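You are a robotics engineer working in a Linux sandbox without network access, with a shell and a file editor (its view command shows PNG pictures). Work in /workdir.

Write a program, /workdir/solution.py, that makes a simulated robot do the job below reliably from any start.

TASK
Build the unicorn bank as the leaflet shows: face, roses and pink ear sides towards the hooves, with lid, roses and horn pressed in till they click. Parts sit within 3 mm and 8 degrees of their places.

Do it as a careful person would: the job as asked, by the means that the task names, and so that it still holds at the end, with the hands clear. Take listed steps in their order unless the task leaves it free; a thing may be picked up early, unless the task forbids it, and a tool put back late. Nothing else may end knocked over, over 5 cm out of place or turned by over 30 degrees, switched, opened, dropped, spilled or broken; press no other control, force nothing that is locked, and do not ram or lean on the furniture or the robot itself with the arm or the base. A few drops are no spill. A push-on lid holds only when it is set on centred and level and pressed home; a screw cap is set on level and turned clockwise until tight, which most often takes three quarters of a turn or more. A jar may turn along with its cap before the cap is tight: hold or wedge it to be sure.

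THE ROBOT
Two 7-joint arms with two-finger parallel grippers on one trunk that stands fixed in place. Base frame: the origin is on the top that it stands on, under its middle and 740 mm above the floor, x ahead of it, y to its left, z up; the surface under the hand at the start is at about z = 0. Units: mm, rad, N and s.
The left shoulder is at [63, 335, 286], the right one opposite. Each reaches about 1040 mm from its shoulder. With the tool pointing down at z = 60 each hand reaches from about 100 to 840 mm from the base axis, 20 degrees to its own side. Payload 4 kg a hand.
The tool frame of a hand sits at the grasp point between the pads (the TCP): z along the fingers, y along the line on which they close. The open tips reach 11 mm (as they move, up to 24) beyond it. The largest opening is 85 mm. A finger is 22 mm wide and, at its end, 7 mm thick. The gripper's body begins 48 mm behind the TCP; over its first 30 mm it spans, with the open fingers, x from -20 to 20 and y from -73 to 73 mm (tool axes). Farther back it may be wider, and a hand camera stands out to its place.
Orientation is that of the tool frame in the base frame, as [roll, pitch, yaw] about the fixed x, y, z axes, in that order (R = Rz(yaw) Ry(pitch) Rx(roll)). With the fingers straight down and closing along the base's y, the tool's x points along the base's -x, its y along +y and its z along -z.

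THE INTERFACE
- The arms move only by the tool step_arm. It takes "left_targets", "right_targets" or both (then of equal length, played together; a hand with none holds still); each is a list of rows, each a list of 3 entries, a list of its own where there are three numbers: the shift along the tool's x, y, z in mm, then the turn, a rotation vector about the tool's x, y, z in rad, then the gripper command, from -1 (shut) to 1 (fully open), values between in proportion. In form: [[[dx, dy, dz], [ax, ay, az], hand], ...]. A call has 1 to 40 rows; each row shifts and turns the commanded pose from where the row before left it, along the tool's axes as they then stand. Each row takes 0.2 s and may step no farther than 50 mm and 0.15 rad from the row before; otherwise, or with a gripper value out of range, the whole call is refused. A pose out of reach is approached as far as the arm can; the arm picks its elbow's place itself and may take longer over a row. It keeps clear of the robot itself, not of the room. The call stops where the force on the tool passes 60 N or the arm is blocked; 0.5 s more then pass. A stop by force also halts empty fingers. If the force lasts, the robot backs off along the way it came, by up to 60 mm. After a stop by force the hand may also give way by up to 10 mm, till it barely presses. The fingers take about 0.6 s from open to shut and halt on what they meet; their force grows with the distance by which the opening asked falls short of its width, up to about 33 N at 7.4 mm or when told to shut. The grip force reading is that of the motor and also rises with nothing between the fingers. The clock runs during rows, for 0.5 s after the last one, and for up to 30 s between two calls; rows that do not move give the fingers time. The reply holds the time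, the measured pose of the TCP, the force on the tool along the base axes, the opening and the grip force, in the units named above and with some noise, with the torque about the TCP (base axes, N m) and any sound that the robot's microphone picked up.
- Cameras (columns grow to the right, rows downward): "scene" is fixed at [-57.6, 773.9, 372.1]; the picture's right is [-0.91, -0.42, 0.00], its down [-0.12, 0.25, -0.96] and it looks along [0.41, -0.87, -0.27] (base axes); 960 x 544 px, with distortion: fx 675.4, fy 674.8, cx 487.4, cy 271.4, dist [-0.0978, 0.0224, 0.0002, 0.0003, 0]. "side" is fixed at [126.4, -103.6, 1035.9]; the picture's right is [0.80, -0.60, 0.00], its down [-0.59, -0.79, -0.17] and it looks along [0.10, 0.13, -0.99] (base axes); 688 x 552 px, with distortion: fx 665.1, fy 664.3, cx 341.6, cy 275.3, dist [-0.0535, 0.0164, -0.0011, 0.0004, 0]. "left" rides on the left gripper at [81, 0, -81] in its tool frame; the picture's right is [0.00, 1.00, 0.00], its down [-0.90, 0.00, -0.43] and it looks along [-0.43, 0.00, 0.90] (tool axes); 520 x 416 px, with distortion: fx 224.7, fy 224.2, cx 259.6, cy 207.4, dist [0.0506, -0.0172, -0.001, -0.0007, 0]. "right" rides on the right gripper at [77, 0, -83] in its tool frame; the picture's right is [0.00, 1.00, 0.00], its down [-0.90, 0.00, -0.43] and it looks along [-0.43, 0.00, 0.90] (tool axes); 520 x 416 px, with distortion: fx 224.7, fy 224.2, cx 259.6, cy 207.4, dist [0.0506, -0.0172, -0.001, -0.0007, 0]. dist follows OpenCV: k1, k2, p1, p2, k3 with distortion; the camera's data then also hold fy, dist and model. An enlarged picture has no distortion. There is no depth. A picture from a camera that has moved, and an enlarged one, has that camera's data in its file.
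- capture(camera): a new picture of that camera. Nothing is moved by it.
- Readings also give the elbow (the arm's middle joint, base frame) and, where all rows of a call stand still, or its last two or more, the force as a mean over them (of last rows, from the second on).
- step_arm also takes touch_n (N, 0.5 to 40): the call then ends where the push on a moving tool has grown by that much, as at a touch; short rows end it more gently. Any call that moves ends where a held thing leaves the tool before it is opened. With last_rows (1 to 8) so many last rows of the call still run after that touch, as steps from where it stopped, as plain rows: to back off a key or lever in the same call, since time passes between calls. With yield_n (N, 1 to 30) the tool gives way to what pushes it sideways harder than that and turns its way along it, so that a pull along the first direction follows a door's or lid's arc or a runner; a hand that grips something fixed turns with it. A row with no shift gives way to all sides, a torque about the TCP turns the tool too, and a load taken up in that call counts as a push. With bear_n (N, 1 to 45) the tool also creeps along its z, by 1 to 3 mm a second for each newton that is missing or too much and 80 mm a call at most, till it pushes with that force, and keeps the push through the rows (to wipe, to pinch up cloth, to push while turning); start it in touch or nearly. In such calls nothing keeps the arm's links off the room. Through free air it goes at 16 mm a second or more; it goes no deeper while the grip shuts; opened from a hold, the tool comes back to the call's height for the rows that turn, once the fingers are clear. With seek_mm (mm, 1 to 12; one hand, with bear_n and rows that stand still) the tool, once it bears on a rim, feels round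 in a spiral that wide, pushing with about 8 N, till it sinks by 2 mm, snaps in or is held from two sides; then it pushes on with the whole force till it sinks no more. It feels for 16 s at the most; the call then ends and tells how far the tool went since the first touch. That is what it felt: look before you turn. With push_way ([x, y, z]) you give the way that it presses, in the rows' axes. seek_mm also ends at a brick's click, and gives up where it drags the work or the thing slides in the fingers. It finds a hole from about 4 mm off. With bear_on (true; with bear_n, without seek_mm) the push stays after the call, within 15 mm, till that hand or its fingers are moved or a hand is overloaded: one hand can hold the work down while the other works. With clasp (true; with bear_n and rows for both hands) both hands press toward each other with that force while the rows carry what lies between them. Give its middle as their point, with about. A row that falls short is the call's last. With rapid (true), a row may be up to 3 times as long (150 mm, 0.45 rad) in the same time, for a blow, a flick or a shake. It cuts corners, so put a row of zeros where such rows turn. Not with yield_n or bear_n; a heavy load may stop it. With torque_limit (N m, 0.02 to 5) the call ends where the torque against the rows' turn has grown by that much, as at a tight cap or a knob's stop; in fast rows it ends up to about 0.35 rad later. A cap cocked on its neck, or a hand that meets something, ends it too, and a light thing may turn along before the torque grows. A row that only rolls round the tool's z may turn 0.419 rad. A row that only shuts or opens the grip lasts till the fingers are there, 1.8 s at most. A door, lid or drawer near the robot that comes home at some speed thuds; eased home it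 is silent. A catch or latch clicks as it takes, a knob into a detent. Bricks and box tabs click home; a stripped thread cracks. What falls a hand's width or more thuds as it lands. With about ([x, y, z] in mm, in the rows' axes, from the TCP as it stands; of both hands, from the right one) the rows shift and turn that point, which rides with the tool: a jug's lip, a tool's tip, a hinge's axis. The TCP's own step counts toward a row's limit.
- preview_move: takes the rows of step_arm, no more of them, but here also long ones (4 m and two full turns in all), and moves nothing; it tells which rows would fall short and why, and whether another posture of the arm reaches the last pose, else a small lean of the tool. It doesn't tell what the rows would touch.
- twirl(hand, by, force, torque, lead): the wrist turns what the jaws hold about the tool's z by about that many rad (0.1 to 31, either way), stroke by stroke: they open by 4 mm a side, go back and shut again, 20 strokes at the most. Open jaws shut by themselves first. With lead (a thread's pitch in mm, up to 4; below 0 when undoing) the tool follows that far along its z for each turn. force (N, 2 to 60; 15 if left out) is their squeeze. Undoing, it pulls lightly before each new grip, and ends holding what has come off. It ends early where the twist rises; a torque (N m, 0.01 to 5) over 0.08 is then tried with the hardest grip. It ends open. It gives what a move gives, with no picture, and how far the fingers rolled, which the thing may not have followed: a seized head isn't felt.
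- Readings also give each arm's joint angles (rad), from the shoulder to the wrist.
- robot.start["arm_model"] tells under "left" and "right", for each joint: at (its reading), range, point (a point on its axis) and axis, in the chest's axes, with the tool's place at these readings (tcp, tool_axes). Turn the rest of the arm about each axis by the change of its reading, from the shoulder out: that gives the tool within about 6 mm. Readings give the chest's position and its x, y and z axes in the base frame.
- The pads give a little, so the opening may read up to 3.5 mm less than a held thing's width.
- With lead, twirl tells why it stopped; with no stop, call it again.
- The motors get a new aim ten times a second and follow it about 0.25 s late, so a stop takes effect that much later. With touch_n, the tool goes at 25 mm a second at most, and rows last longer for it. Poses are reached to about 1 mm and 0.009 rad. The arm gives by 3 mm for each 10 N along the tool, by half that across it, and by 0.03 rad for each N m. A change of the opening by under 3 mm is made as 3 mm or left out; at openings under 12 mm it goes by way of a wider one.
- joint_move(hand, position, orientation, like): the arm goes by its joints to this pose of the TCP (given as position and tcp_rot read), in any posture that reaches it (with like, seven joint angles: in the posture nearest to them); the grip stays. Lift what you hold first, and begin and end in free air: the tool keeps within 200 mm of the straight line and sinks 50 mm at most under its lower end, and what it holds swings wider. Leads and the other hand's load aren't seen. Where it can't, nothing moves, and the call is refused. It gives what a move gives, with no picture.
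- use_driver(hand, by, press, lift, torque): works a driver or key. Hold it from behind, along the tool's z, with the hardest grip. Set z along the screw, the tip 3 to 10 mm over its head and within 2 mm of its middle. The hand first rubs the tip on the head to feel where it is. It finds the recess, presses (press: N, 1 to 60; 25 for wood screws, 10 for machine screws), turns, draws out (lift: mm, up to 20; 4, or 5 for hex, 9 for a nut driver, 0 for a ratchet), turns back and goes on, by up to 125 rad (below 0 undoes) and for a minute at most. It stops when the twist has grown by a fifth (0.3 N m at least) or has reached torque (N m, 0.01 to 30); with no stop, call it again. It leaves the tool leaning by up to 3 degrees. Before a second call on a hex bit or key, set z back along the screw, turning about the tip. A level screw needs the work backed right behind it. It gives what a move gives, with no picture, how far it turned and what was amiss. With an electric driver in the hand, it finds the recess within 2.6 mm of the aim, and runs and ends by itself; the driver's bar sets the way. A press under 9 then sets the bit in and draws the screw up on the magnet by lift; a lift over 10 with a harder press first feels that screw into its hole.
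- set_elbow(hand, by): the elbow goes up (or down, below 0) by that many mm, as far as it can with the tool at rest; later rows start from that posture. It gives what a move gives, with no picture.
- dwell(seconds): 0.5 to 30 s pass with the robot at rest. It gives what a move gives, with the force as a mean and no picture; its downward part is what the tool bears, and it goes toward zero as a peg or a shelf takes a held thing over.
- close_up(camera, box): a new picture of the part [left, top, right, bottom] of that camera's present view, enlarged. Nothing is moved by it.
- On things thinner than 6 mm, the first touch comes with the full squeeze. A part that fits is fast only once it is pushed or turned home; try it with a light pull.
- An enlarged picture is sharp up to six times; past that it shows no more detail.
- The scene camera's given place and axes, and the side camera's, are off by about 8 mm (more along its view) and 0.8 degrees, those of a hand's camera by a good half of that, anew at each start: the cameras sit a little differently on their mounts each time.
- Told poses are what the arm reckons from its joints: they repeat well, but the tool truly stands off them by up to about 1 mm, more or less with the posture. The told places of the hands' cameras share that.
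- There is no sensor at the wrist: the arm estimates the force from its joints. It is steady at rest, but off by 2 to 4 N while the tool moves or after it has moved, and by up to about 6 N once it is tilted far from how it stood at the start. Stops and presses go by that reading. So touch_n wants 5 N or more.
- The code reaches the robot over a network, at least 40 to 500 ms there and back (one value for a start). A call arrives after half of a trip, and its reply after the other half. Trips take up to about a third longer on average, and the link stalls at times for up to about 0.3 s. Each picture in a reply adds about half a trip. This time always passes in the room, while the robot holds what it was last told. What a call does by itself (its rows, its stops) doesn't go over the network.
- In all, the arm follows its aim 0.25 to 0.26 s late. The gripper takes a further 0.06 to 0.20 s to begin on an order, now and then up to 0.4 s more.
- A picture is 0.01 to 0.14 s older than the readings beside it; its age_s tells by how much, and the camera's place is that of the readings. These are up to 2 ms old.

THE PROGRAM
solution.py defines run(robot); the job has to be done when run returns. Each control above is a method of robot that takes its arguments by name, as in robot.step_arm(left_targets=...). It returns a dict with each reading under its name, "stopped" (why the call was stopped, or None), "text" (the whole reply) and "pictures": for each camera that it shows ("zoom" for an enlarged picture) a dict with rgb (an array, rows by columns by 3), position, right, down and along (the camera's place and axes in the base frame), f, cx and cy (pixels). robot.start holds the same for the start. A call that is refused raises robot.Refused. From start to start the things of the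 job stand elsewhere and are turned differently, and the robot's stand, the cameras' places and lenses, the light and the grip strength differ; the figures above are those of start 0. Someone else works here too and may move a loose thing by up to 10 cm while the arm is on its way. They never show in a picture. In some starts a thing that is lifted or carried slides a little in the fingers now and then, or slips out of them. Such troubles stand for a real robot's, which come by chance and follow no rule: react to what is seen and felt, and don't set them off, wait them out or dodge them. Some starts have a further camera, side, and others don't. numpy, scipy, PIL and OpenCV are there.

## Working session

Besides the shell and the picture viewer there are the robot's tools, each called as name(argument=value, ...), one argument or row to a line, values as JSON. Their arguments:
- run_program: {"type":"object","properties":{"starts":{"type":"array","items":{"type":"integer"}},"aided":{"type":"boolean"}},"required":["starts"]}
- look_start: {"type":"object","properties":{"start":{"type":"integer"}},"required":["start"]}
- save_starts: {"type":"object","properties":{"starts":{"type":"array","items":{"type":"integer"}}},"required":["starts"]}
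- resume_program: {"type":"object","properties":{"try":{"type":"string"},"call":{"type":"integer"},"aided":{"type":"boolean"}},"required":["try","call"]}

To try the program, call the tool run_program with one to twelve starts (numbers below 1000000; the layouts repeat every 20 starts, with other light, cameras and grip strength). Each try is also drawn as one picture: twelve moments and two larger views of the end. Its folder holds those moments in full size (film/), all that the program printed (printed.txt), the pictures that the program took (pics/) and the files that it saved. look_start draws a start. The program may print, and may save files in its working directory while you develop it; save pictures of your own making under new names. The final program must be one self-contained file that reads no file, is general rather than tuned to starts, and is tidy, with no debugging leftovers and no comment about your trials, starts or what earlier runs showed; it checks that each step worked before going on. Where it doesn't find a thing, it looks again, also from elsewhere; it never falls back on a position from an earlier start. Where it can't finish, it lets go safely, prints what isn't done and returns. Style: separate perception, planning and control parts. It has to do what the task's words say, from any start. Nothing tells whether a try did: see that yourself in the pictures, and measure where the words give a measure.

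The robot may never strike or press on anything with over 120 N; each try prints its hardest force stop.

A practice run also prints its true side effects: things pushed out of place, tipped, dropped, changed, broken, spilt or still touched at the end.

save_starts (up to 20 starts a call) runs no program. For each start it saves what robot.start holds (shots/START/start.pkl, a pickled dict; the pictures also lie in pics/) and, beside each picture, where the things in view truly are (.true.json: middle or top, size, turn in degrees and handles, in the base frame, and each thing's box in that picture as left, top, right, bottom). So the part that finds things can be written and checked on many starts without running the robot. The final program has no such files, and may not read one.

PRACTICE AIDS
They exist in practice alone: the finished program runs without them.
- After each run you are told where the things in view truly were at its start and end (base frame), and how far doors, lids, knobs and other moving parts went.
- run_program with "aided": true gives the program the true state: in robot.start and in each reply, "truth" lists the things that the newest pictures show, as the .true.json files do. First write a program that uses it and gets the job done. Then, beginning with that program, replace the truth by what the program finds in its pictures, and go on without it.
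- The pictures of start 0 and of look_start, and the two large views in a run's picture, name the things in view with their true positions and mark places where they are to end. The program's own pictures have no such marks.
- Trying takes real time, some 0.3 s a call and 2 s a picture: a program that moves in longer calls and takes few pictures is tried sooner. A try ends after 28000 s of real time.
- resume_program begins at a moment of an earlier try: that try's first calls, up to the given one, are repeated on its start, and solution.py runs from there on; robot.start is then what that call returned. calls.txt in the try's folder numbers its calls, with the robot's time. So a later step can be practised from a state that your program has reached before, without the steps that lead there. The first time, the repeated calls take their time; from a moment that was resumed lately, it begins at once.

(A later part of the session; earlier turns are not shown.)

View /workdir/dev/v.png

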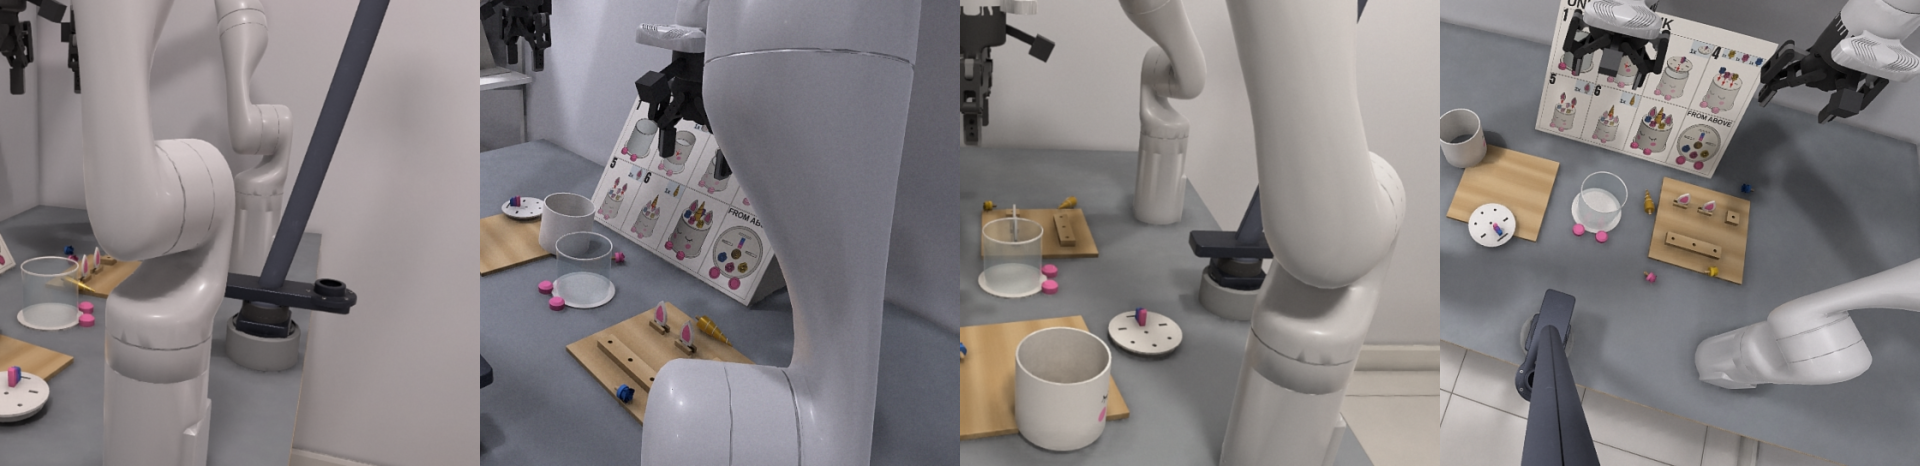

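```bash
cd /workdir && wc -l src/*.py && cat src/a_geometry.py src/d_arm.py
```

```text
   238 src/a_geometry.py
   275 src/b_vision.py
   475 src/c_finders.py
   260 src/d_arm.py
   145 src/e_routes.py
   204 src/f_grasps.py
   182 src/g_control.py
   499 src/h_job.py
  2278 total
"""Builds the unicorn bank: sleeve, lid, three roses, two ears and the horn.

The file has five parts: geometry and the parts' dimensions, perception (pictures to
poses), planning (poses to grasps and routes), control (routes to robot calls) and the
job itself.  Lengths are in mm, angles in rad, poses are 4 x 4 matrices in the base frame.
"""
import contextlib
import copy
import heapq
import itertools
from collections import namedtuple

import cv2
import numpy as np
from numpy.linalg import inv as inverse
from scipy.optimize import least_squares
from scipy.spatial.transform import Rotation

# ======================================================================================
# Geometry
# ======================================================================================

X, Y, Z = np.eye(3)
DOWN = np.diag([-1.0, 1.0, -1.0])       # fingers down, camera towards the robot
DEG = np.pi / 180


class Trouble(Exception):
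    """A step did not work out; the message tells what was seen or felt."""


class Lost(Trouble):
    """A thing is not where it was last seen."""


class OutOfReach(Trouble):
    """A hand can't do what was asked of it."""


def norm(v):
    return np.linalg.norm(v, axis=-1)


def unit(v):
    v = np.asarray(v, float)
    return v / np.maximum(norm(v), 1e-12)[..., None]


def wrap(angle):
    return (angle + np.pi) % (2 * np.pi) - np.pi


def turn(vector):
    """The rotation matrix of a rotation vector."""
    return cv2.Rodrigues(np.array(vector, float))[0]


def turn_vector(rotation):
    return Rotation.from_matrix(rotation).as_rotvec()


def swing(a, b):
    """The rotation vector of the least turn that takes direction a to direction b."""
    axis = np.cross(a, b)
    angle = np.arctan2(norm(axis), np.dot(a, b))
    if norm(axis) < 1e-9:
        axis = np.cross(a, X if abs(a[0]) < 0.9 else Y)
    return unit(axis) * angle


def angle_between(a, b):
    return np.arccos(np.clip(np.sum(unit(a) * unit(b), axis=-1), -1, 1))


def heading(angle):
    return np.array([np.cos(angle), np.sin(angle), 0.0])


def frame(rotation=None, place=(0, 0, 0)):
    pose = np.eye(4)
    if rotation is not None:
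        pose[:3, :3] = rotation
    pose[:3, 3] = place
    return pose


def level_frame(place, yaw):
    return frame(turn(Z * yaw), place)


def axis_frame(place, axis):
    """A pose whose z runs along the given axis."""
    return frame(turn(swing(Z, unit(axis))), place)


def yaw_of(pose):
    return np.arctan2(pose[1, 0] - pose[0, 1], pose[0, 0] + pose[1, 1])


def apply(pose, points):
    return np.asarray(points, float) @ pose[:3, :3].T + pose[:3, 3]


def shifted(pose, shift):
    return frame(pose[:3, :3], pose[:3, 3] + shift)


def nudged(pose, change):
    """The pose shifted by change[:3] and turned about its own origin by change[3:]."""
    return frame(turn(change[3:]) @ pose[:3, :3], pose[:3, 3] + change[:3])


def raised(poses, height):
    poses = np.array(poses)
    poses[..., 2, 3] += height
    return poses


def levelled(pose):
    return level_frame(pose[:3, 3], yaw_of(pose))


def difference(a, b):
    """The change that nudges pose a into pose b."""
    return np.r_[b[:3, 3] - a[:3, 3], turn_vector(b[:3, :3] @ a[:3, :3].T)]


def distance(a, b):
    return norm(a[:3, 3] - b[:3, 3])


def circle(radius, centre=(0, 0, 0), count=36):
    angles = np.linspace(0, 2 * np.pi, count, endpoint=False)
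    return np.c_[np.cos(angles), np.sin(angles), np.zeros(count)] * radius + centre


def rectangle(centre, width, depth):
    corners = np.array([[-1, -1, 0], [1, -1, 0], [1, 1, 0], [-1, 1, 0]])
    return corners * [width / 2, depth / 2, 0] + centre


def grid(*axes):
    return np.array(list(itertools.product(*axes)), float)


# ======================================================================================
# Dimensions.  Every part's z points up when it is built in, and its -y to the hooves.
# ======================================================================================

# Cup: origin in the middle of its foot.
CUP_HEIGHT, CUP_OUTER, CUP_FOOT, FOOT_HEIGHT = 90.0, 45.4, 53.9, 4.0
HOOVES, HOOF_RADIUS, HOOF_HEIGHT = np.array([[-25, -57.5, 0], [25, -57.5, 0]]), 12.5, 9.0

# Sleeve: origin in the middle of its upper rim.
SLEEVE_HEIGHT, SLEEVE_OUTER, SLEEVE_INNER = 85.0, 48.9, 46.4
SLEEVE_SEAT = 89.0                      # height of its rim on the cup
CHEEK_ANGLE, CHEEK_DEPTH = 35 * DEG, 57.0

# Lid: origin in the middle of its upper face.
LID_RADIUS, LID_DEPTH, LID_SEAT = 49.0, 13.4, 94.2
HOLE_RADIUS, SLOT_SIZE, COIN_SLOT_SIZE = 2.85, (11.5, 4.5), (28.0, 3.5)
COIN_SLOT = np.array([0, 36.5, 0])
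MANE_FOOT, MANE_SIZE = np.array([0, 21.5, 0]), np.array([8.0, 23.0, 24.6])

# Where the leaflet puts each part on the lid, in the leaflet's order.
ROSE_HOLES = {"blue": (-25.5, -22.5, 0), "pink": (0, -34, 0), "yellow": (25.5, -22.5, 0)}
EAR_SLOTS = {"left ear": (-29.1, 9, 0), "right ear": (29.1, 9, 0)}
HORN_HOLE = {"horn": (0, -4, 0)}
SEATS = {name: np.array(place, float)
         for name, place in {**ROSE_HOLES, **EAR_SLOTS, **HORN_HOLE}.items()}


def kind_of(name):
    return "rose" if name in ROSE_HOLES else "ear" if name in EAR_SLOTS else name


# For each kind of part: the height of its middle, and the radius of a ball round it.
EXTENTS = {"cup": (45, 95), "sleeve": (-35, 75), "lid": (0, 62), "rose": (3, 24), "ear": (14, 34),
           "horn": (22, 44)}


def middle_of(name, pose):
    return apply(pose, EXTENTS[kind_of(name)][0] * Z)


# Roses and horn: origin where the peg meets the body.  Profiles are (height, radius).
PEG_LENGTH = 11.0
PEG = [(-11, 1.85), (-10, 2.8), (0, 2.8)]
ROSE_DISC = [(0, 9.5), (5.5, 9.5)]
ROSE_PETALS = [(5.5, 6.8), (13.5, 9.5), (16, 5.0)]
HORN_BODY = [(0, 10.5), (12.5, 10.5), (59.5, 0.8)]

# Ear: origin where the tab meets the body.  Outlines are (half width, height).
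EAR_THICKNESS, EAR_TAB = 4.0, (10.8, 12.0)
EAR_OUTLINE = [(10.1, 0), (12.3, 10.7), (10.15, 22.6), (5.0, 33), (0, 39.5)]
EAR_PINK = [(0.633 * width, 4.7 + 0.73 * height) for width, height in EAR_OUTLINE]

# Parts boards: origin in the middle, on the table.  One of them carries the racks.
BOARD_SIZE, BOARD_TOP, RACK_TOP = 200.0, 9.0, 21.0
RACK_HOLES = np.array([(-60, -50, 0), (-15, -50, 0), (30, -50, 0), (60, 40, 0)]) + Z * RACK_TOP
EAR_STANDS = {"left ear": np.array([-55, 40, 21.0]), "right ear": np.array([0, 40, 21.0])}
RACK_BLOCKS = [((118, 28), (-15, -50, 0)), ((28, 28), (60, 40, 0)),
               ((30, 17), (0, 40, 0)), ((30, 17), (-55, 40, 0))]

# Leaflet: origin in the middle of its lower edge, y away from the reader.
LEAFLET_WIDTH, LEAFLET_LENGTH, LEAFLET_SLOPE = 420.0, 297.0, 63 * DEG

# Gripper, in its tool frame.
MAX_OPENING, PAD_WIDTH, PAD_LENGTH, PAD_THICKNESS = 85.0, 22.0, 38.0, 7.0


def fingertip(opening):
    """How far the tips reach beyond the TCP at this opening."""
    return 24.0 - 13.0 * (opening / MAX_OPENING) ** 2


def finger_boxes(opening):
    """The fingers and the palm, as (low corner, high corner) in the tool frame."""
    tip, gap = fingertip(opening), opening / 2
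    one_side = [((-11, gap, tip - PAD_LENGTH), (11, gap + PAD_THICKNESS, tip)),
                ((-7.5, gap + 5, tip - PAD_LENGTH), (7.5, gap + 13, tip - 7)),
                ((-15, gap, tip - 60), (15, gap + 30, tip - PAD_LENGTH))]
    boxes = [np.array(box, float) for box in one_side]
    boxes += [np.sort(box * [1, -1, 1], axis=0) for box in boxes]
    return boxes + [np.array([(-19.0, -66, -100), (19, 66, -48)])]


def solid_of(profile, count=36):
    """Points on the rings of a turned profile."""
    return np.vstack([circle(radius, (0, 0, height), count) for height, radius in profile])


def mirrored(outline, y):
    """The closed loop of a symmetric flat outline, in the plane at that y."""
    half = np.array([(width, y, height) for width, height in outline], float)
    return np.vstack([half, half[-2::-1] * [-1, 1, 1]])


# ======================================================================================
# Planning: the arms' kinematics, and clearance from what stands in the room
# ======================================================================================

def turns(axis, angles):
    """Rotation matrices about one unit axis, for an array of angles."""
    cross = np.cross(np.eye(3), axis)
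    angles = np.asarray(angles)[..., None, None]
    return np.eye(3) + np.sin(angles) * cross + (1 - np.cos(angles)) * (cross @ cross)


def ball_angles(rotations):
    """Both sets of z-y-z angles of each rotation, along a new last but one axis."""
    first = np.arctan2(rotations[..., 1, 2], rotations[..., 0, 2])
    bend = np.arccos(np.clip(rotations[..., 2, 2], -1, 1))
    last = np.arctan2(rotations[..., 2, 1], -rotations[..., 2, 0])
    return wrap(np.stack([np.stack([first, bend, last], -1),
                          np.stack([first + np.pi, -bend, last + np.pi], -1)], -2))


class Arm:
    """An arm's joints.  Postures are solved for a ball shoulder, a hinge and a ball wrist."""

    SWIVELS = np.arange(-75, 76, 15) * DEG      # the elbow's lean from straight up

    def __init__(self, model, chest):
        self.limits = np.array(model["range"])
        self.zero = np.array(model["at"])
        self.points = apply(chest, model["point"])
        self.axes = unit(model["axis"]) @ chest[:3, :3].T
        self.tool = chest @ frame(np.transpose(model["tool_axes"]), model["tcp"])
        links = self.links(np.zeros(7))
        axes = np.einsum("jab,jb->ja", links[:, :3, :3], self.axes)
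        self.upright = np.column_stack([np.cross(axes[1], Z), axes[1], Z])
        self.signs = np.sign([axis @ (axes[1] if j % 2 else Z) for j, axis in enumerate(axes)])
        self.flange = self.upright.T @ (links[6] @ self.tool)[:3, :3]
        self.shoulder = self.points[1]
        self.lengths = norm(np.diff([*self.points[1::2], self.tool[:3, 3]], axis=0))

    def links(self, postures):
        """How each link has moved from the model's posture, as (..., 7, 4, 4)."""
        moved, links = np.eye(4), []
        for point, axis, angle in zip(self.points, self.axes,
                                      np.moveaxis(postures - self.zero, -1, 0)):
            step = np.zeros(np.shape(angle) + (4, 4))
            step[..., :3, :3] = turns(axis, angle)
            step[..., :3, 3] = point - step[..., :3, :3] @ point
            step[..., 3, 3] = 1
            moved = moved @ step
            links.append(moved)
        return np.stack(links, -3)

    def place(self, postures):
        """The tool's poses, and the elbow's and the wrist's places."""
        links = self.links(postures)
        elbow, wrist = (links[..., j, :3, :] @ np.r_[self.points[j], 1] for j in (3, 5))
        return links[..., 6, :, :] @ self.tool, elbow, wrist

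    def postures(self, tools):
        """For n tool poses: postures (n, k, 7), their elbows (n, k, 3) and their slack (n, k).

        Slack is the least distance to a joint's limit, below 0 where there is no such posture.
        """
        upper, fore, hand = self.lengths
        wrists = tools[:, :3, 3] - hand * tools[:, :3, 2]
        span, way = norm(wrists - self.shoulder), unit(wrists - self.shoulder)
        bend = np.arccos(np.clip((span ** 2 - upper ** 2 - fore ** 2) / (2 * upper * fore), -1, 1))
        side = unit(np.cross(Z, way))
        lean = (np.cos(self.SWIVELS)[:, None] * np.cross(way, side)[:, None]
                + np.sin(self.SWIVELS)[:, None] * side[:, None])
        rise = np.arctan2(fore * np.sin(bend), upper + fore * np.cos(bend))[:, None, None]
        along = np.cos(rise) * way[:, None] + np.sin(rise) * lean
        hinge = self.signs[3] * np.cross(lean, way[:, None])
        at_shoulder = self.upright.T @ np.stack([np.cross(hinge, along), hinge, along], -1)
        forearm = at_shoulder @ turns(Y, self.signs[3] * bend)[:, None]
        at_wrist = (np.swapaxes(forearm, -1, -2)
                    @ (self.upright.T @ tools[:, :3, :3] @ self.flange.T)[:, None])
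        postures = np.zeros((len(tools), len(self.SWIVELS), 2, 2, 7))
        postures[..., :3] = ball_angles(at_shoulder)[:, :, :, None] * self.signs[:3]
        postures[..., 3] = bend[:, None, None, None]
        postures[..., 4:] = ball_angles(at_wrist)[:, :, None] * self.signs[4:]
        postures = postures.reshape(len(tools), -1, 7)
        elbows = np.repeat(self.shoulder + upper * along, 4, axis=1)
        return postures, elbows, self.slack(postures)

    def slack(self, postures):
        return np.minimum(postures - self.limits[:, 0], self.limits[:, 1] - postures).min(-1)

    def exact(self, posture, tool):
        """The nearby posture that puts the tool at just that pose."""
        weights = np.array([1, 1, 1, 300, 300, 300])
        for _ in range(4):
            links = self.links(posture)
            axes = np.einsum("jab,jb->ja", links[:, :3, :3], self.axes)
            points = np.einsum("jab,jb->ja", links[:, :3, :3], self.points) + links[:, :3, 3]
            reached = links[6] @ self.tool
            slopes = (np.c_[np.cross(axes, reached[:3, 3] - points), axes] * weights).T
            posture = posture + slopes.T @ np.linalg.solve(
                slopes @ slopes.T + 400 * np.eye(6), difference(reached, tool) * weights)
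        return posture


Solid = namedtuple("Solid", "pose half radius")
Solid.__doc__ = "A box about the pose's origin, grown by the radius in its x-y plane."


def block(width, depth, low, high, at=(0, 0, 0)):
    return Solid(frame(place=np.add(at, Z * (low + high) / 2)),
                 np.array([width, depth, high - low]) / 2, 0.0)


def post(radius, low, high, at=(0, 0, 0)):
    return block(0, 0, low, high, at)._replace(radius=radius)


def placed(pose, solids):
    return [solid._replace(pose=pose @ solid.pose) for solid in solids]


def rod(start, end, radius):
    return placed(axis_frame(start, end - start),
                  [post(radius, -radius, norm(end - start) + radius)])


def boxes_of(solid):
    """The solid's pose, and boxes in it that together cover it."""
    corners = [solid.half + 1.1 * solid.radius * heading(angle * DEG) for angle in (20, 37, 53, 70)]
    return solid.pose, [np.array([-corner, corner]) for corner in corners[:4 if solid.radius else 1]]


PEG_SHAPE = [post(2.75, -PEG_LENGTH, 0)]
BOARD_SHAPE = [block(BOARD_SIZE, BOARD_SIZE, 0, BOARD_TOP)]
SHAPES = {
    "cup": [post(CUP_FOOT, 0, FOOT_HEIGHT), post(CUP_OUTER, 0, CUP_HEIGHT)]
           + [post(HOOF_RADIUS, 0, HOOF_HEIGHT + 2, hoof) for hoof in HOOVES],
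    "sleeve": [post(SLEEVE_OUTER, -SLEEVE_HEIGHT, 0)],
    "lid": [post(LID_RADIUS, -LID_DEPTH, 0), block(*MANE_SIZE[:2], 0, MANE_SIZE[2], MANE_FOOT)],
    "rose": PEG_SHAPE + [post(9.5, 0, 5.5), post(10.5, 5.5, 16)],
    "horn": PEG_SHAPE + [post(10.5, 0, 19), post(9.2, 19, 30), post(7, 30, 44), post(4, 44, 60)],
    "ear": [block(EAR_TAB[0], EAR_THICKNESS, -EAR_TAB[1], 0), block(25, EAR_THICKNESS, 0, 27),
            block(17, EAR_THICKNESS, 27, 41)],
    "board": BOARD_SHAPE,
    "rack": BOARD_SHAPE + [block(*size, 0, RACK_TOP, at) for size, at in RACK_BLOCKS],
    "leaflet": [block(LEAFLET_WIDTH, 130, 0, 100, Y * 130)] + placed(
        frame(turn(X * LEAFLET_SLOPE)),
        [block(LEAFLET_WIDTH + 20, LEAFLET_LENGTH, -40, 4, Y * LEAFLET_LENGTH / 2)]),
}
# The table, the trunk, and the bounds that keep the arms off the walls and the shelf ahead.
TABLE = block(4000, 4000, -200, 0)
SURROUNDINGS = [TABLE, block(195, 90, 0, 135), post(45, 0, 1100, X * -20),
                block(4000, 200, 0, 1500, Y * -665), block(200, 4000, 0, 1500, X * 780),
                block(400, 4000, 595, 690, X * 625), block(400, 4000, 510, 690, X * 730)]

# The gripper behind its fingers, as spheres (x, y, z, radius) with a margin.
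HAND_BODY = np.array(
    [(x, y, -70, 22) for x in (-4, 4) for y in (-53, -26, 0, 26, 53)]
    + [(0, y, -92, 26) for y in (-35, 0, 35)] + [(0, 0, z, 46) for z in range(-135, -320, -30)]
    + [(82, 0, -99, 32), (50, 0, -108, 22)] + [(62, y, -153, 25) for y in (-28, 0, 28)]
    + [(-46, y, z, 17) for y in (-9, 9) for z in (-95, -112)], float)


def finger_points(opening):
    """Points on both fingers, as spheres without a radius."""
    counts = [(5, 2, 8), (3, 2, 6), (3, 4, 3)] * 2
    return as_spheres(np.vstack([grid(*map(np.linspace, *box, count))
                                 for box, count in zip(finger_boxes(opening), counts)]))


def as_spheres(points, radius=0.0):
    return np.concatenate([points, np.full_like(points[..., :1], radius)], -1)


def surface_points(solids):
    """A few points on the edges of some solids."""
    ring = circle(1, count=12)
    return np.vstack([apply(solid.pose, np.sign(ring + 1e-3) * solid.half * [1, 1, 0]
                            + ring * solid.radius + Z * side * solid.half[2])
                      for solid in solids for side in (-1, 0, 1)])


def carried(tools, spheres):
    """Spheres of the tool's frame at each of n tool poses, as (n, m, 4)."""
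    moved = np.empty((len(tools), *spheres.shape))
    moved[..., :3] = spheres[:, :3] @ np.swapaxes(tools[:, :3, :3], 1, 2) + tools[:, None, :3, 3]
    moved[..., 3] = spheres[:, 3]
    return moved


def gaps(spheres, solids, enough=40.0):
    """Each sphere's distance from the nearest solid, up to a distance that is enough."""
    points, radii = spheres[..., :3].reshape(-1, 3).astype(np.float32), spheres[..., 3].ravel()
    least = np.full(len(points), enough)
    low, high = points.min(0), points.max(0)
    for solid in solids:
        axes, centre = solid.pose[:3, :3], solid.pose[:3, 3]
        span = np.abs(axes) @ (solid.half + [solid.radius, solid.radius, 0])
        if np.max(np.maximum(low - centre, centre - high) - span) > enough + radii.max():
            continue
        x, y, z = (np.abs((points - np.float32(centre)) @ np.float32(axes))
                   - np.float32(solid.half)).T
        flat = outside(x, y) - solid.radius
        least = np.minimum(least, outside(flat, z) - radii)
    return least.reshape(spheres.shape[:-1])


def outside(a, b):
    """The signed distance from a corner, given those from its two sides."""
    return np.sqrt(np.maximum(a, 0) ** 2 + np.maximum(b, 0) ** 2) + np.minimum(np.maximum(a, b), 0)


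def line_of(start, end, shares, radius):
    """Spheres at some shares of the way between two arrays of points."""
    start, end = np.broadcast_arrays(start, end)
    shares = np.array(shares)[:, None]
    return as_spheres(start[..., None, :] * (1 - shares) + end[..., None, :] * shares, radius)


def limb_spheres(arm, elbows, wrists):
    return np.concatenate([line_of(arm.shoulder, elbows, (0.5, 0.75, 1), 62),
                           line_of(elbows, wrists, (0.25, 0.5, 0.75, 1), 56)], -2)


def column_of(arm):
    return [post(62, 0, arm.shoulder[2] + 55, arm.points[0] * [1, 1, 0])]


def arm_solids(arm, posture):
    """An arm as it stands, for the other one to keep clear of."""
    tool, elbow, wrist = arm.place(posture)
    return (column_of(arm) + rod(arm.shoulder, elbow, 70) + rod(elbow, wrist, 65)
            + placed(tool, [post(62, -320, -100), post(115, -175, -45), post(80, -45, 35)]))


class Room:
    """Where the things were last seen, and which of them are built in."""

    def __init__(self):
        self.poses = {}
        self.built = ["cup"]

    def solids(self, without=()):
        return SURROUNDINGS + self.things(without)

    def things(self, without=()):
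        return [solid for name, pose in self.poses.items() if name not in without
                for solid in placed(pose, SHAPES[kind_of(name)])]

    def seat(self, name):
        """The pose at which a part belongs."""
        if name in SEATS:
            return self.poses["lid"] @ frame(place=SEATS[name])
        return raised(self.poses["cup"], SLEEVE_SEAT if name == "sleeve" else LID_SEAT)

    def filled(self):
        return [name for name in self.built if name in SEATS]

    def move_bank(self, name, pose):
        """Take the whole bank to where one of its parts is seen."""
        motion = levelled(pose) @ inverse(self.poses.setdefault(name, pose))
        self.poses.update({part: motion @ self.poses[part] for part in self.built})
```

```bash
cd /workdir && cat src/e_routes.py src/f_grasps.py
```

```text
# ======================================================================================
# Planning: where a hand can work, and how it gets there
# ======================================================================================

def hand_costs(tools, opening, solids, lift):
    """The cost of tight places for a hand that comes straight down on each tool pose."""
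    costs = np.zeros(len(tools))
    for spheres, heights, weight in ((HAND_BODY, (0, lift / 2, lift), 4.0),
                                     (finger_points(opening), (0, 5, 12, 24, 45), 2.0)):
        fit = np.isfinite(costs)
        if not fit.any():
            break
        least = np.min([gaps(carried(raised(tools[fit], height), spheres), solids, 10).min(1)
                        for height in heights], axis=0)
        costs[fit] += np.where(least > 0, weight / (np.abs(least) + 0.7), np.inf)
    return costs


def posture_costs(arm, tools, solids, lift):
    """For each tool pose: the postures at that height above it, and what working so costs."""
    costs, ends = np.repeat(0.8 * arm.SWIVELS ** 2, 4), []
    for height in (0, lift):
        poses = raised(tools, height)
        postures, elbows, slack = arm.postures(poses)
        wrists = poses[:, None, :3, 3] - arm.lengths[2] * poses[:, None, :3, 2]
        clear = gaps(limb_spheres(arm, elbows[:, ::4], wrists), solids).min(-1).repeat(4, 1)
        slack = np.minimum(slack, np.minimum(postures[..., 3] - 0.3, np.abs(postures[..., 5])))
        costs = costs + np.where((slack > 0.06) & (clear > 0),
                                 0.1 / (np.abs(slack) + 1e-3) + 6 / (np.abs(clear) + 10), np.inf)
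        ends.append(postures)
    return ends[1], np.where(np.abs(ends[1] - ends[0]).max(-1) < 0.9, costs, np.inf)


def site_costs(arm, tools, opening, solids, lift):
    """What it costs this arm to work at each tool pose; infinite where it can't."""
    costs = posture_costs(arm, tools, solids, lift)[1].min(1)
    fit = np.isfinite(costs)
    if fit.any():
        costs[fit] += hand_costs(tools[fit], opening, solids + column_of(arm), lift)
    return costs


def stride(a, b):
    """How far apart two postures are; a roll of the wrist counts for little."""
    return norm((a - b) * [1, 1.5, 0.7, 1.5, 0.7, 1, 0.3])


class Router:
    """Finds a chain of postures between which an arm can move by its joints."""

    def __init__(self, arm, solids, opening, load):
        self.arm, self.solids = arm, solids
        tips = grid((0,), (-opening / 2 - 5, opening / 2 + 5), (-30, -10, 10))
        self.spheres = np.vstack([HAND_BODY + [0, 0, 0, 8], as_spheres(tips, 30),
                                  as_spheres(np.reshape(load, (-1, 3)), 15)])

    def clearance(self, postures):
        tools, elbows, wrists = self.arm.place(postures)
        hand = carried(tools, self.spheres)
        upper_arm = line_of(self.arm.shoulder, elbows, np.linspace(0, 1, 7), 55)
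        own = norm(hand[:, None, :, :3] - upper_arm[:, :, None, :3]) - hand[:, None, :, 3] - 55
        return np.min([gaps(hand, self.solids + column_of(self.arm)).min(1), own.min((1, 2)),
                       gaps(limb_spheres(self.arm, elbows, wrists), self.solids).min(1)], axis=0)

    def passable(self, a, b):
        """Whether the straight move is clear, or at least no tighter than its ends."""
        postures = np.linspace(a, b, int(np.abs(a - b).max() / 0.05) + 3)
        clear = self.clearance(postures)
        shares = np.linspace(0, 1, len(postures))
        return np.all(clear >= np.minimum(clear[0], 0) * (1 - shares)
                      + np.minimum(clear[-1], 0) * shares - 1)

    def aside_costs(self, start, tools):
        """What it costs to go straight from a posture to each of some tool poses close by."""
        postures, costs = posture_costs(self.arm, tools, self.solids, 0)
        strides = stride(postures, start)
        costs = np.where(strides < 1.0, 0.5 * costs + strides, np.inf)
        clear = self.clearance(postures[np.arange(len(tools)), costs.argmin(1)])
        return np.where(clear > min(self.clearance(start[None])[0], 0) - 1, costs.min(1), np.inf)

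    def detours(self, start, goal):
        """Postures to go by: above and behind the direct way, and in front of the shoulder."""
        direct = np.linspace(start, goal, 4)
        tools = self.arm.place(direct)[0]
        front = self.arm.shoulder * [1, 0.7, 0] + [230, 0, 320]
        stops = [(posture, shifted(tool, shift)) for posture, tool in zip(direct, tools)
                 for shift in ((0, 0, 70), (0, 0, 170), (80, 0, 110), (-70, 0, 10), (-80, 0, 110),
                               (-150, 0, 60))]
        stops += [(posture, frame(turn(Z * yaw) @ DOWN, front)) for posture in (start, goal)
                  for yaw in np.arange(4) * np.pi / 2]
        postures, _, slack = self.arm.postures(np.array([tool for _, tool in stops]))
        strides = stride(postures, np.array([near for near, _ in stops])[:, None])
        best = np.where(slack > 0.1, strides, np.inf).argmin(1)
        postures = postures[np.arange(len(stops)), best]
        return postures[(self.arm.slack(postures) > 0.1) & (self.clearance(postures) > 0)]

    def route(self, start, goal):
        """The postures after the start, or None."""
        if self.passable(start, goal):
            return self.in_legs([start, goal])
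        nodes = [start, goal, *self.detours(start, goal)]
        queue, reached = [(0.0, 0.0, [0])], set()
        while queue:
            _, length, path = heapq.heappop(queue)
            if path[-1] in reached or len(path) > 1 and not self.passable(nodes[path[-2]],
                                                                          nodes[path[-1]]):
                continue
            if path[-1] == 1:
                return self.in_legs([nodes[index] for index in path])
            reached.add(path[-1])
            for index, node in enumerate(nodes):
                so_far = length + stride(nodes[path[-1]], node) + 0.3
                heapq.heappush(queue, (so_far + stride(node, goal), so_far, path + [index]))
        return None

    def in_legs(self, postures):
        """Halve the moves on which the tool would swing wide or sink."""
        legs = []
        for a, b in zip(postures, postures[1:]):
            places = self.arm.place(np.linspace(a, b, 9))[0][:, :3, 3]
            swings = norm(places - np.linspace(places[0], places[-1], 9)).max() > 110
            sinks = places[:, 2].min() < places[[0, -1], 2].min() - 25
            legs += self.in_legs([a, (a + b) / 2, b]) if swings or sinks else [b]
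        return legs


def routes_to(router, start, tools, costs, opening, lift, near):
    """The best of some tool poses, each with a route to the height above it.

    From there the arm can come straight down on the pose with its fingers at that opening.
    """
    arm, solids = router.arm, router.solids
    postures, working = posture_costs(arm, tools, solids, lift)
    working = working + 0.35 * stride(postures, start)
    costs = costs + working.min(1)
    fit = np.isfinite(costs)
    if fit.any():
        costs[fit] += hand_costs(tools[fit], opening, near + column_of(arm), lift)
    for index in costs.argsort()[:6]:
        for choice in working[index].argsort()[:2]:
            if np.isfinite(costs[index] + working[index, choice]):
                goal = arm.exact(postures[index, choice], raised(tools[index], lift))
                route = router.route(start, goal)
                if route:
                    yield tools[index], route
# ======================================================================================
# Planning: viewpoints and grasps
# ======================================================================================

def tilted_tools(yaws, tilts):
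    """Tool orientations, by degrees of yaw and of tilt towards the camera's side."""
    return np.array([turn(Z * yaw * DEG) @ turn(Y * tilt * DEG) @ DOWN
                     for yaw in yaws for tilt in tilts])


def upright_tools(place, yaws=range(0, 360, 15)):
    return np.array([frame(rotation, place) for rotation in tilted_tools(yaws, [0])])


def viewpoints(camera, point, span, solids):
    """Tool poses from which the camera has the point that far off, clear of the fingers.

    With them come the directions from the point to the camera, and costs for blocked sight
    and for low fingers.
    """
    mark = camera.mount[:3, 3] + span * unit(Z - 0.2 * X)
    tools = np.array([frame(rotation, point - rotation @ mark)
                      for rotation in tilted_tools(range(0, 360, 20), range(-45, 46, 15))])
    lines = unit((tools @ camera.mount)[:, :3, 3] - point)
    sight = as_spheres(point + lines[:, None] * np.arange(22, 130, 8)[:, None])
    blocked = np.clip(1 - gaps(sight, solids).min(1) / 12, 0, 1)
    return tools, lines, 4 * blocked + (np.maximum(0, 110 - tools[:, 2, 3]) / 40) ** 2


def crowding(directions, others, least):
    """By how much each direction comes nearer to some others than that angle."""
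    return sum(np.maximum(0, least - angle_between(directions, other)) for other in others)


def peeks(camera, hover, points, blockers):
    """Poses beside and above a hovering tool, with costs for what they hide of some points."""
    shifts = grid(range(-120, 121, 40), range(-120, 121, 40), (0, 50, 100))
    tools, costs = np.array([shifted(hover, shift) for shift in shifts]), norm(shifts) / 100
    for index, tool in enumerate(tools):
        eye = (tool @ camera.mount)[:3, 3]
        local = apply(inverse(tool @ camera.mount), points)
        seen = np.all(np.abs(local[:, :2]) < local[:, 2:] * [0.95, 0.75], axis=1)
        for pose, boxes in blockers:
            seen &= ~hidden(eye, points, tool @ pose, boxes)
        steepness = angle_between(eye - points.mean(0), Z)
        costs[index] += 8 * (1 - seen.mean()) + 6 * max(0, steepness - 50 * DEG)
    return tools, costs


Handling = namedtuple("Handling", "wide tight loose widths soft entry depths")
Handling.__doc__ = """How a kind of part is handled.

The openings asked for going round it, holding it and letting it go; the range of openings
at which it is held; its width if it is soft; the height above its seat at which it enters
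the bank, and the depths at which it may be let go, the best first.
"""
HANDLING = {
    "sleeve": Handling(30, 0, 22, (1.0, 7), None, 86.0, (67,)),
    "lid": Handling(24, 4, 22, (4.3, 9), MANE_SIZE[0], CUP_HEIGHT + LID_DEPTH - LID_SEAT, (6,)),
    "rose": Handling(30, 14, 26, (15, 24), 22.0, PEG_LENGTH, (7, 5.5, 4)),
    "ear": Handling(18, 0, 14, (1.0, 7), EAR_THICKNESS, EAR_TAB[1], (10, 7)),
    "horn": Handling(30, 0, 24, (8, 23), None, PEG_LENGTH, (7, 5.5, 4)),
}
HOVER = 55.0                            # hands come straight down from so high


def pinch(point, pointing, closing, depth, width, offset=0.0):
    """The tool pose at which the pads hold a point, so far from their tips and middles."""
    across = np.cross(closing, pointing)
    return frame(np.column_stack([across, closing, pointing]),
                 point + pointing * (depth - fingertip(width)) - across * offset)


def sleeve_grasps():
    """Pinches on the wall, by preference upright and with a cheek towards the camera."""
    for angle, side, tilt in grid(np.arange(0, 360, 15) * DEG, (-1, 1), (-20 * DEG, 0, 20 * DEG)):
        closing = side * heading(angle)
        grasp = pinch(47.0 * heading(angle), turn(closing * tilt) @ -Z, closing, 13.0, 4.0)
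        camera = apply(grasp, 80 * X) * [1, 1, 0]
        yield grasp, 2 * abs(tilt) + 1.5 * (angle_between(camera, -Y) > 60 * DEG)


def lid_grasps():
    """Pinches on the mane's sides, by preference upright and with the holes in sight."""
    for side, tilt in grid((-1, 1), np.arange(-60, 61, 15) * DEG):
        pointing = turn(X * tilt) @ -Z
        depth = (12.0 - 0.5 * PAD_WIDTH * abs(np.sin(tilt))) / np.cos(tilt)
        grasp = pinch(MANE_FOOT + 15.5 * Z, pointing, side * X, depth, MANE_SIZE[0])
        yield grasp, 1.5 * tilt ** 2 + 0.4 * (grasp[1, 0] > 0)


def ear_grasps():
    """Pinches on the faces, by preference leaning so that the camera sees the tab."""
    for side, tilt in grid((-1, 1), np.arange(-15, 46, 15) * DEG):
        grasp = pinch(19 * Z, turn(Y * side * tilt) @ -Z, side * Y, 10.0, EAR_THICKNESS)
        yield grasp, 3 * abs(tilt - 30 * DEG)


def peg_grasps(slants, sides, heights):
    """Pinches across a turned body, slanting in from its top; side 1 has the camera at the peg."""
    for slant, side, height, depth, offset in grid(slants, sides, heights, (3, 4.5, 6.5),
                                                   (-6, -3, 0, 3, 6)):
        pointing = turn(Y * -slant * DEG) @ -Z
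        cost = 0.35 * (6.5 - depth) + 0.012 * offset ** 2 + 0.08 * abs(height - 9)
        yield pinch(height * Z, pointing, side * Y, depth, 19.0, offset), cost


def is_turned(name):
    return kind_of(name) in ("rose", "horn")


def spins(name, step):
    """The turns about its own z that leave a part the same."""
    angles = np.arange(0, 360 if is_turned(name) else 1, step) * DEG
    return np.array([level_frame((0, 0, 0), angle) for angle in angles])


def seatings(room, name, step):
    """The poses at which a part may be let go in the bank, and costs for the shallow ones."""
    handling, poses = HANDLING[kind_of(name)], room.seat(name) @ spins(name, step)
    return (np.vstack([raised(poses, handling.entry - depth) for depth in handling.depths]),
            np.repeat(0.3 * (handling.depths[0] - np.array(handling.depths)), len(poses)))


def lift_at_bank(name):
    return HOVER + HANDLING[kind_of(name)].depths[0]


def reachable(arm, solids, name, pose, choices):
    """Grasps (n, spins, 4, 4) from a list of (grasp, cost), and their costs where the part is."""
    shapes, costs = map(np.array, zip(*choices))
    spun = spins(name, 12)
    if is_turned(name):
        spun = level_frame((0, 0, 0), np.arctan2(-pose[2, 1], -pose[2, 0])) @ spun
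    grasps = spun @ shapes[:, None]
    tools = pose @ grasps
    costs = np.where(tools[..., 2, 2] < -0.4, costs[:, None] + 4 * tools[..., 2, 1] ** 2, np.inf)
    fit = np.isfinite(costs)
    if fit.any():
        costs[fit] += site_costs(arm, tools[fit], HANDLING[kind_of(name)].wide, solids, HOVER)
    return grasps, costs


def flattened(grasps, costs):
    fit = np.isfinite(costs)
    return grasps[fit], costs[fit]


def building_grasps(arm, room, solids, name):
    """The grasps with which an arm can take a part and also set it in, and their costs."""
    choices = {"sleeve": sleeve_grasps(), "lid": lid_grasps(), "ear": ear_grasps(),
               "rose": peg_grasps((45, 60, 72), (1,), (9,)),
               "horn": peg_grasps((45, 60), (1,), (9, 14, 20, 26))}[kind_of(name)]
    grasps, costs = reachable(arm, solids, name, room.poses[name], choices)
    fit = np.isfinite(costs.min(1))
    if fit.any():
        poses, depth_costs = seatings(room, name, 20)
        tools = (poses @ grasps[fit, :1]).reshape(-1, 4, 4)
        at_bank = site_costs(arm, tools, HANDLING[kind_of(name)].loose, solids, lift_at_bank(name))
        costs[fit] += (at_bank.reshape(fit.sum(), -1) + depth_costs).min(1)[:, None]
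    return flattened(grasps, costs)


def lying_pose(name):
    """A rose or the horn as it lies on the table, a little above it, with its x pointing down."""
    tilt, height = (102, 13.9) if name == "horn" else (86, 10.7)
    return frame(turn(Y * tilt * DEG), (-EXTENTS[kind_of(name)][0], 0, height))


def shifting_grasps(arm, room, solids, name):
    """The grasps with which an arm can take a rose or the horn to lay it down afresh."""
    shapes, costs = map(np.array, zip(*peg_grasps((60, 75, 90, 105, 120, 135), (1, -1), (4, 9))))
    costs += hand_costs(lying_pose(name) @ shapes, 26, [TABLE], HOVER) + (shapes[:, 2, 0] > 0)
    return flattened(*reachable(arm, solids, name, room.poses[name], zip(shapes, costs)))


def resting_poses(arm, room, solids, name, grip):
    """Poses on bare table from which an arm can build in a rose or the horn, and their costs."""
    places = grid(range(170, 451, 35), range(-420, 421, 35), (0,))
    free = gaps(as_spheres(places + 10 * Z), room.things([name]), 70)
    way = norm(places - room.poses[name][:3, 3])
    places, costs = places[free > 30], (6 - free * 6 / 70 + way / 150)[free > 30]
    best = costs.argsort()[:40]
    poses = np.array([level_frame(place, yaw * DEG) @ lying_pose(name)
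                      for place in places[best] for yaw in range(0, 360, 30)])
    usual = pinch(9 * Z, turn(Y * -60 * DEG) @ -Z, Y, 3, 19.0)
    costs = costs[best].repeat(12) + site_costs(arm, poses @ usual, 30, solids, HOVER)
    pointing = inverse(grip)[:3, 2]
    return poses @ level_frame((0, 0, 0), -np.arctan2(pointing[1], pointing[0])), costs


def pressing_tools(room, name):
    """Upright poses at which shut fingertips are just above the spot where a part is pressed."""
    spot = {"lid": (0, -8, 0), "rose": (0, 0, 16), "horn": (0, 0, 59.5)}[kind_of(name)]
    tools = upright_tools(apply(room.poses[name], spot) + Z * (fingertip(0) + 4))
    return tools @ frame(place=Y * PAD_THICKNESS / 2 * (name == "horn"))


def pecks(tool):
    """Level shifts at which to try a seat, mainly in the pads' plane, where parts slide."""
    closing = unit(tool[:3, 1] * [1, 1, 0])
    steps = [(0, 0), (1, 0), (-1, 0), (2, 0), (-2, 0), (0.5, 1), (-0.5, -1), (-0.5, 1), (0.5, -1),
             (3, 0), (-3, 0)]
    return 1.3 * np.array(steps) @ [np.cross(closing, Z), closing]
```

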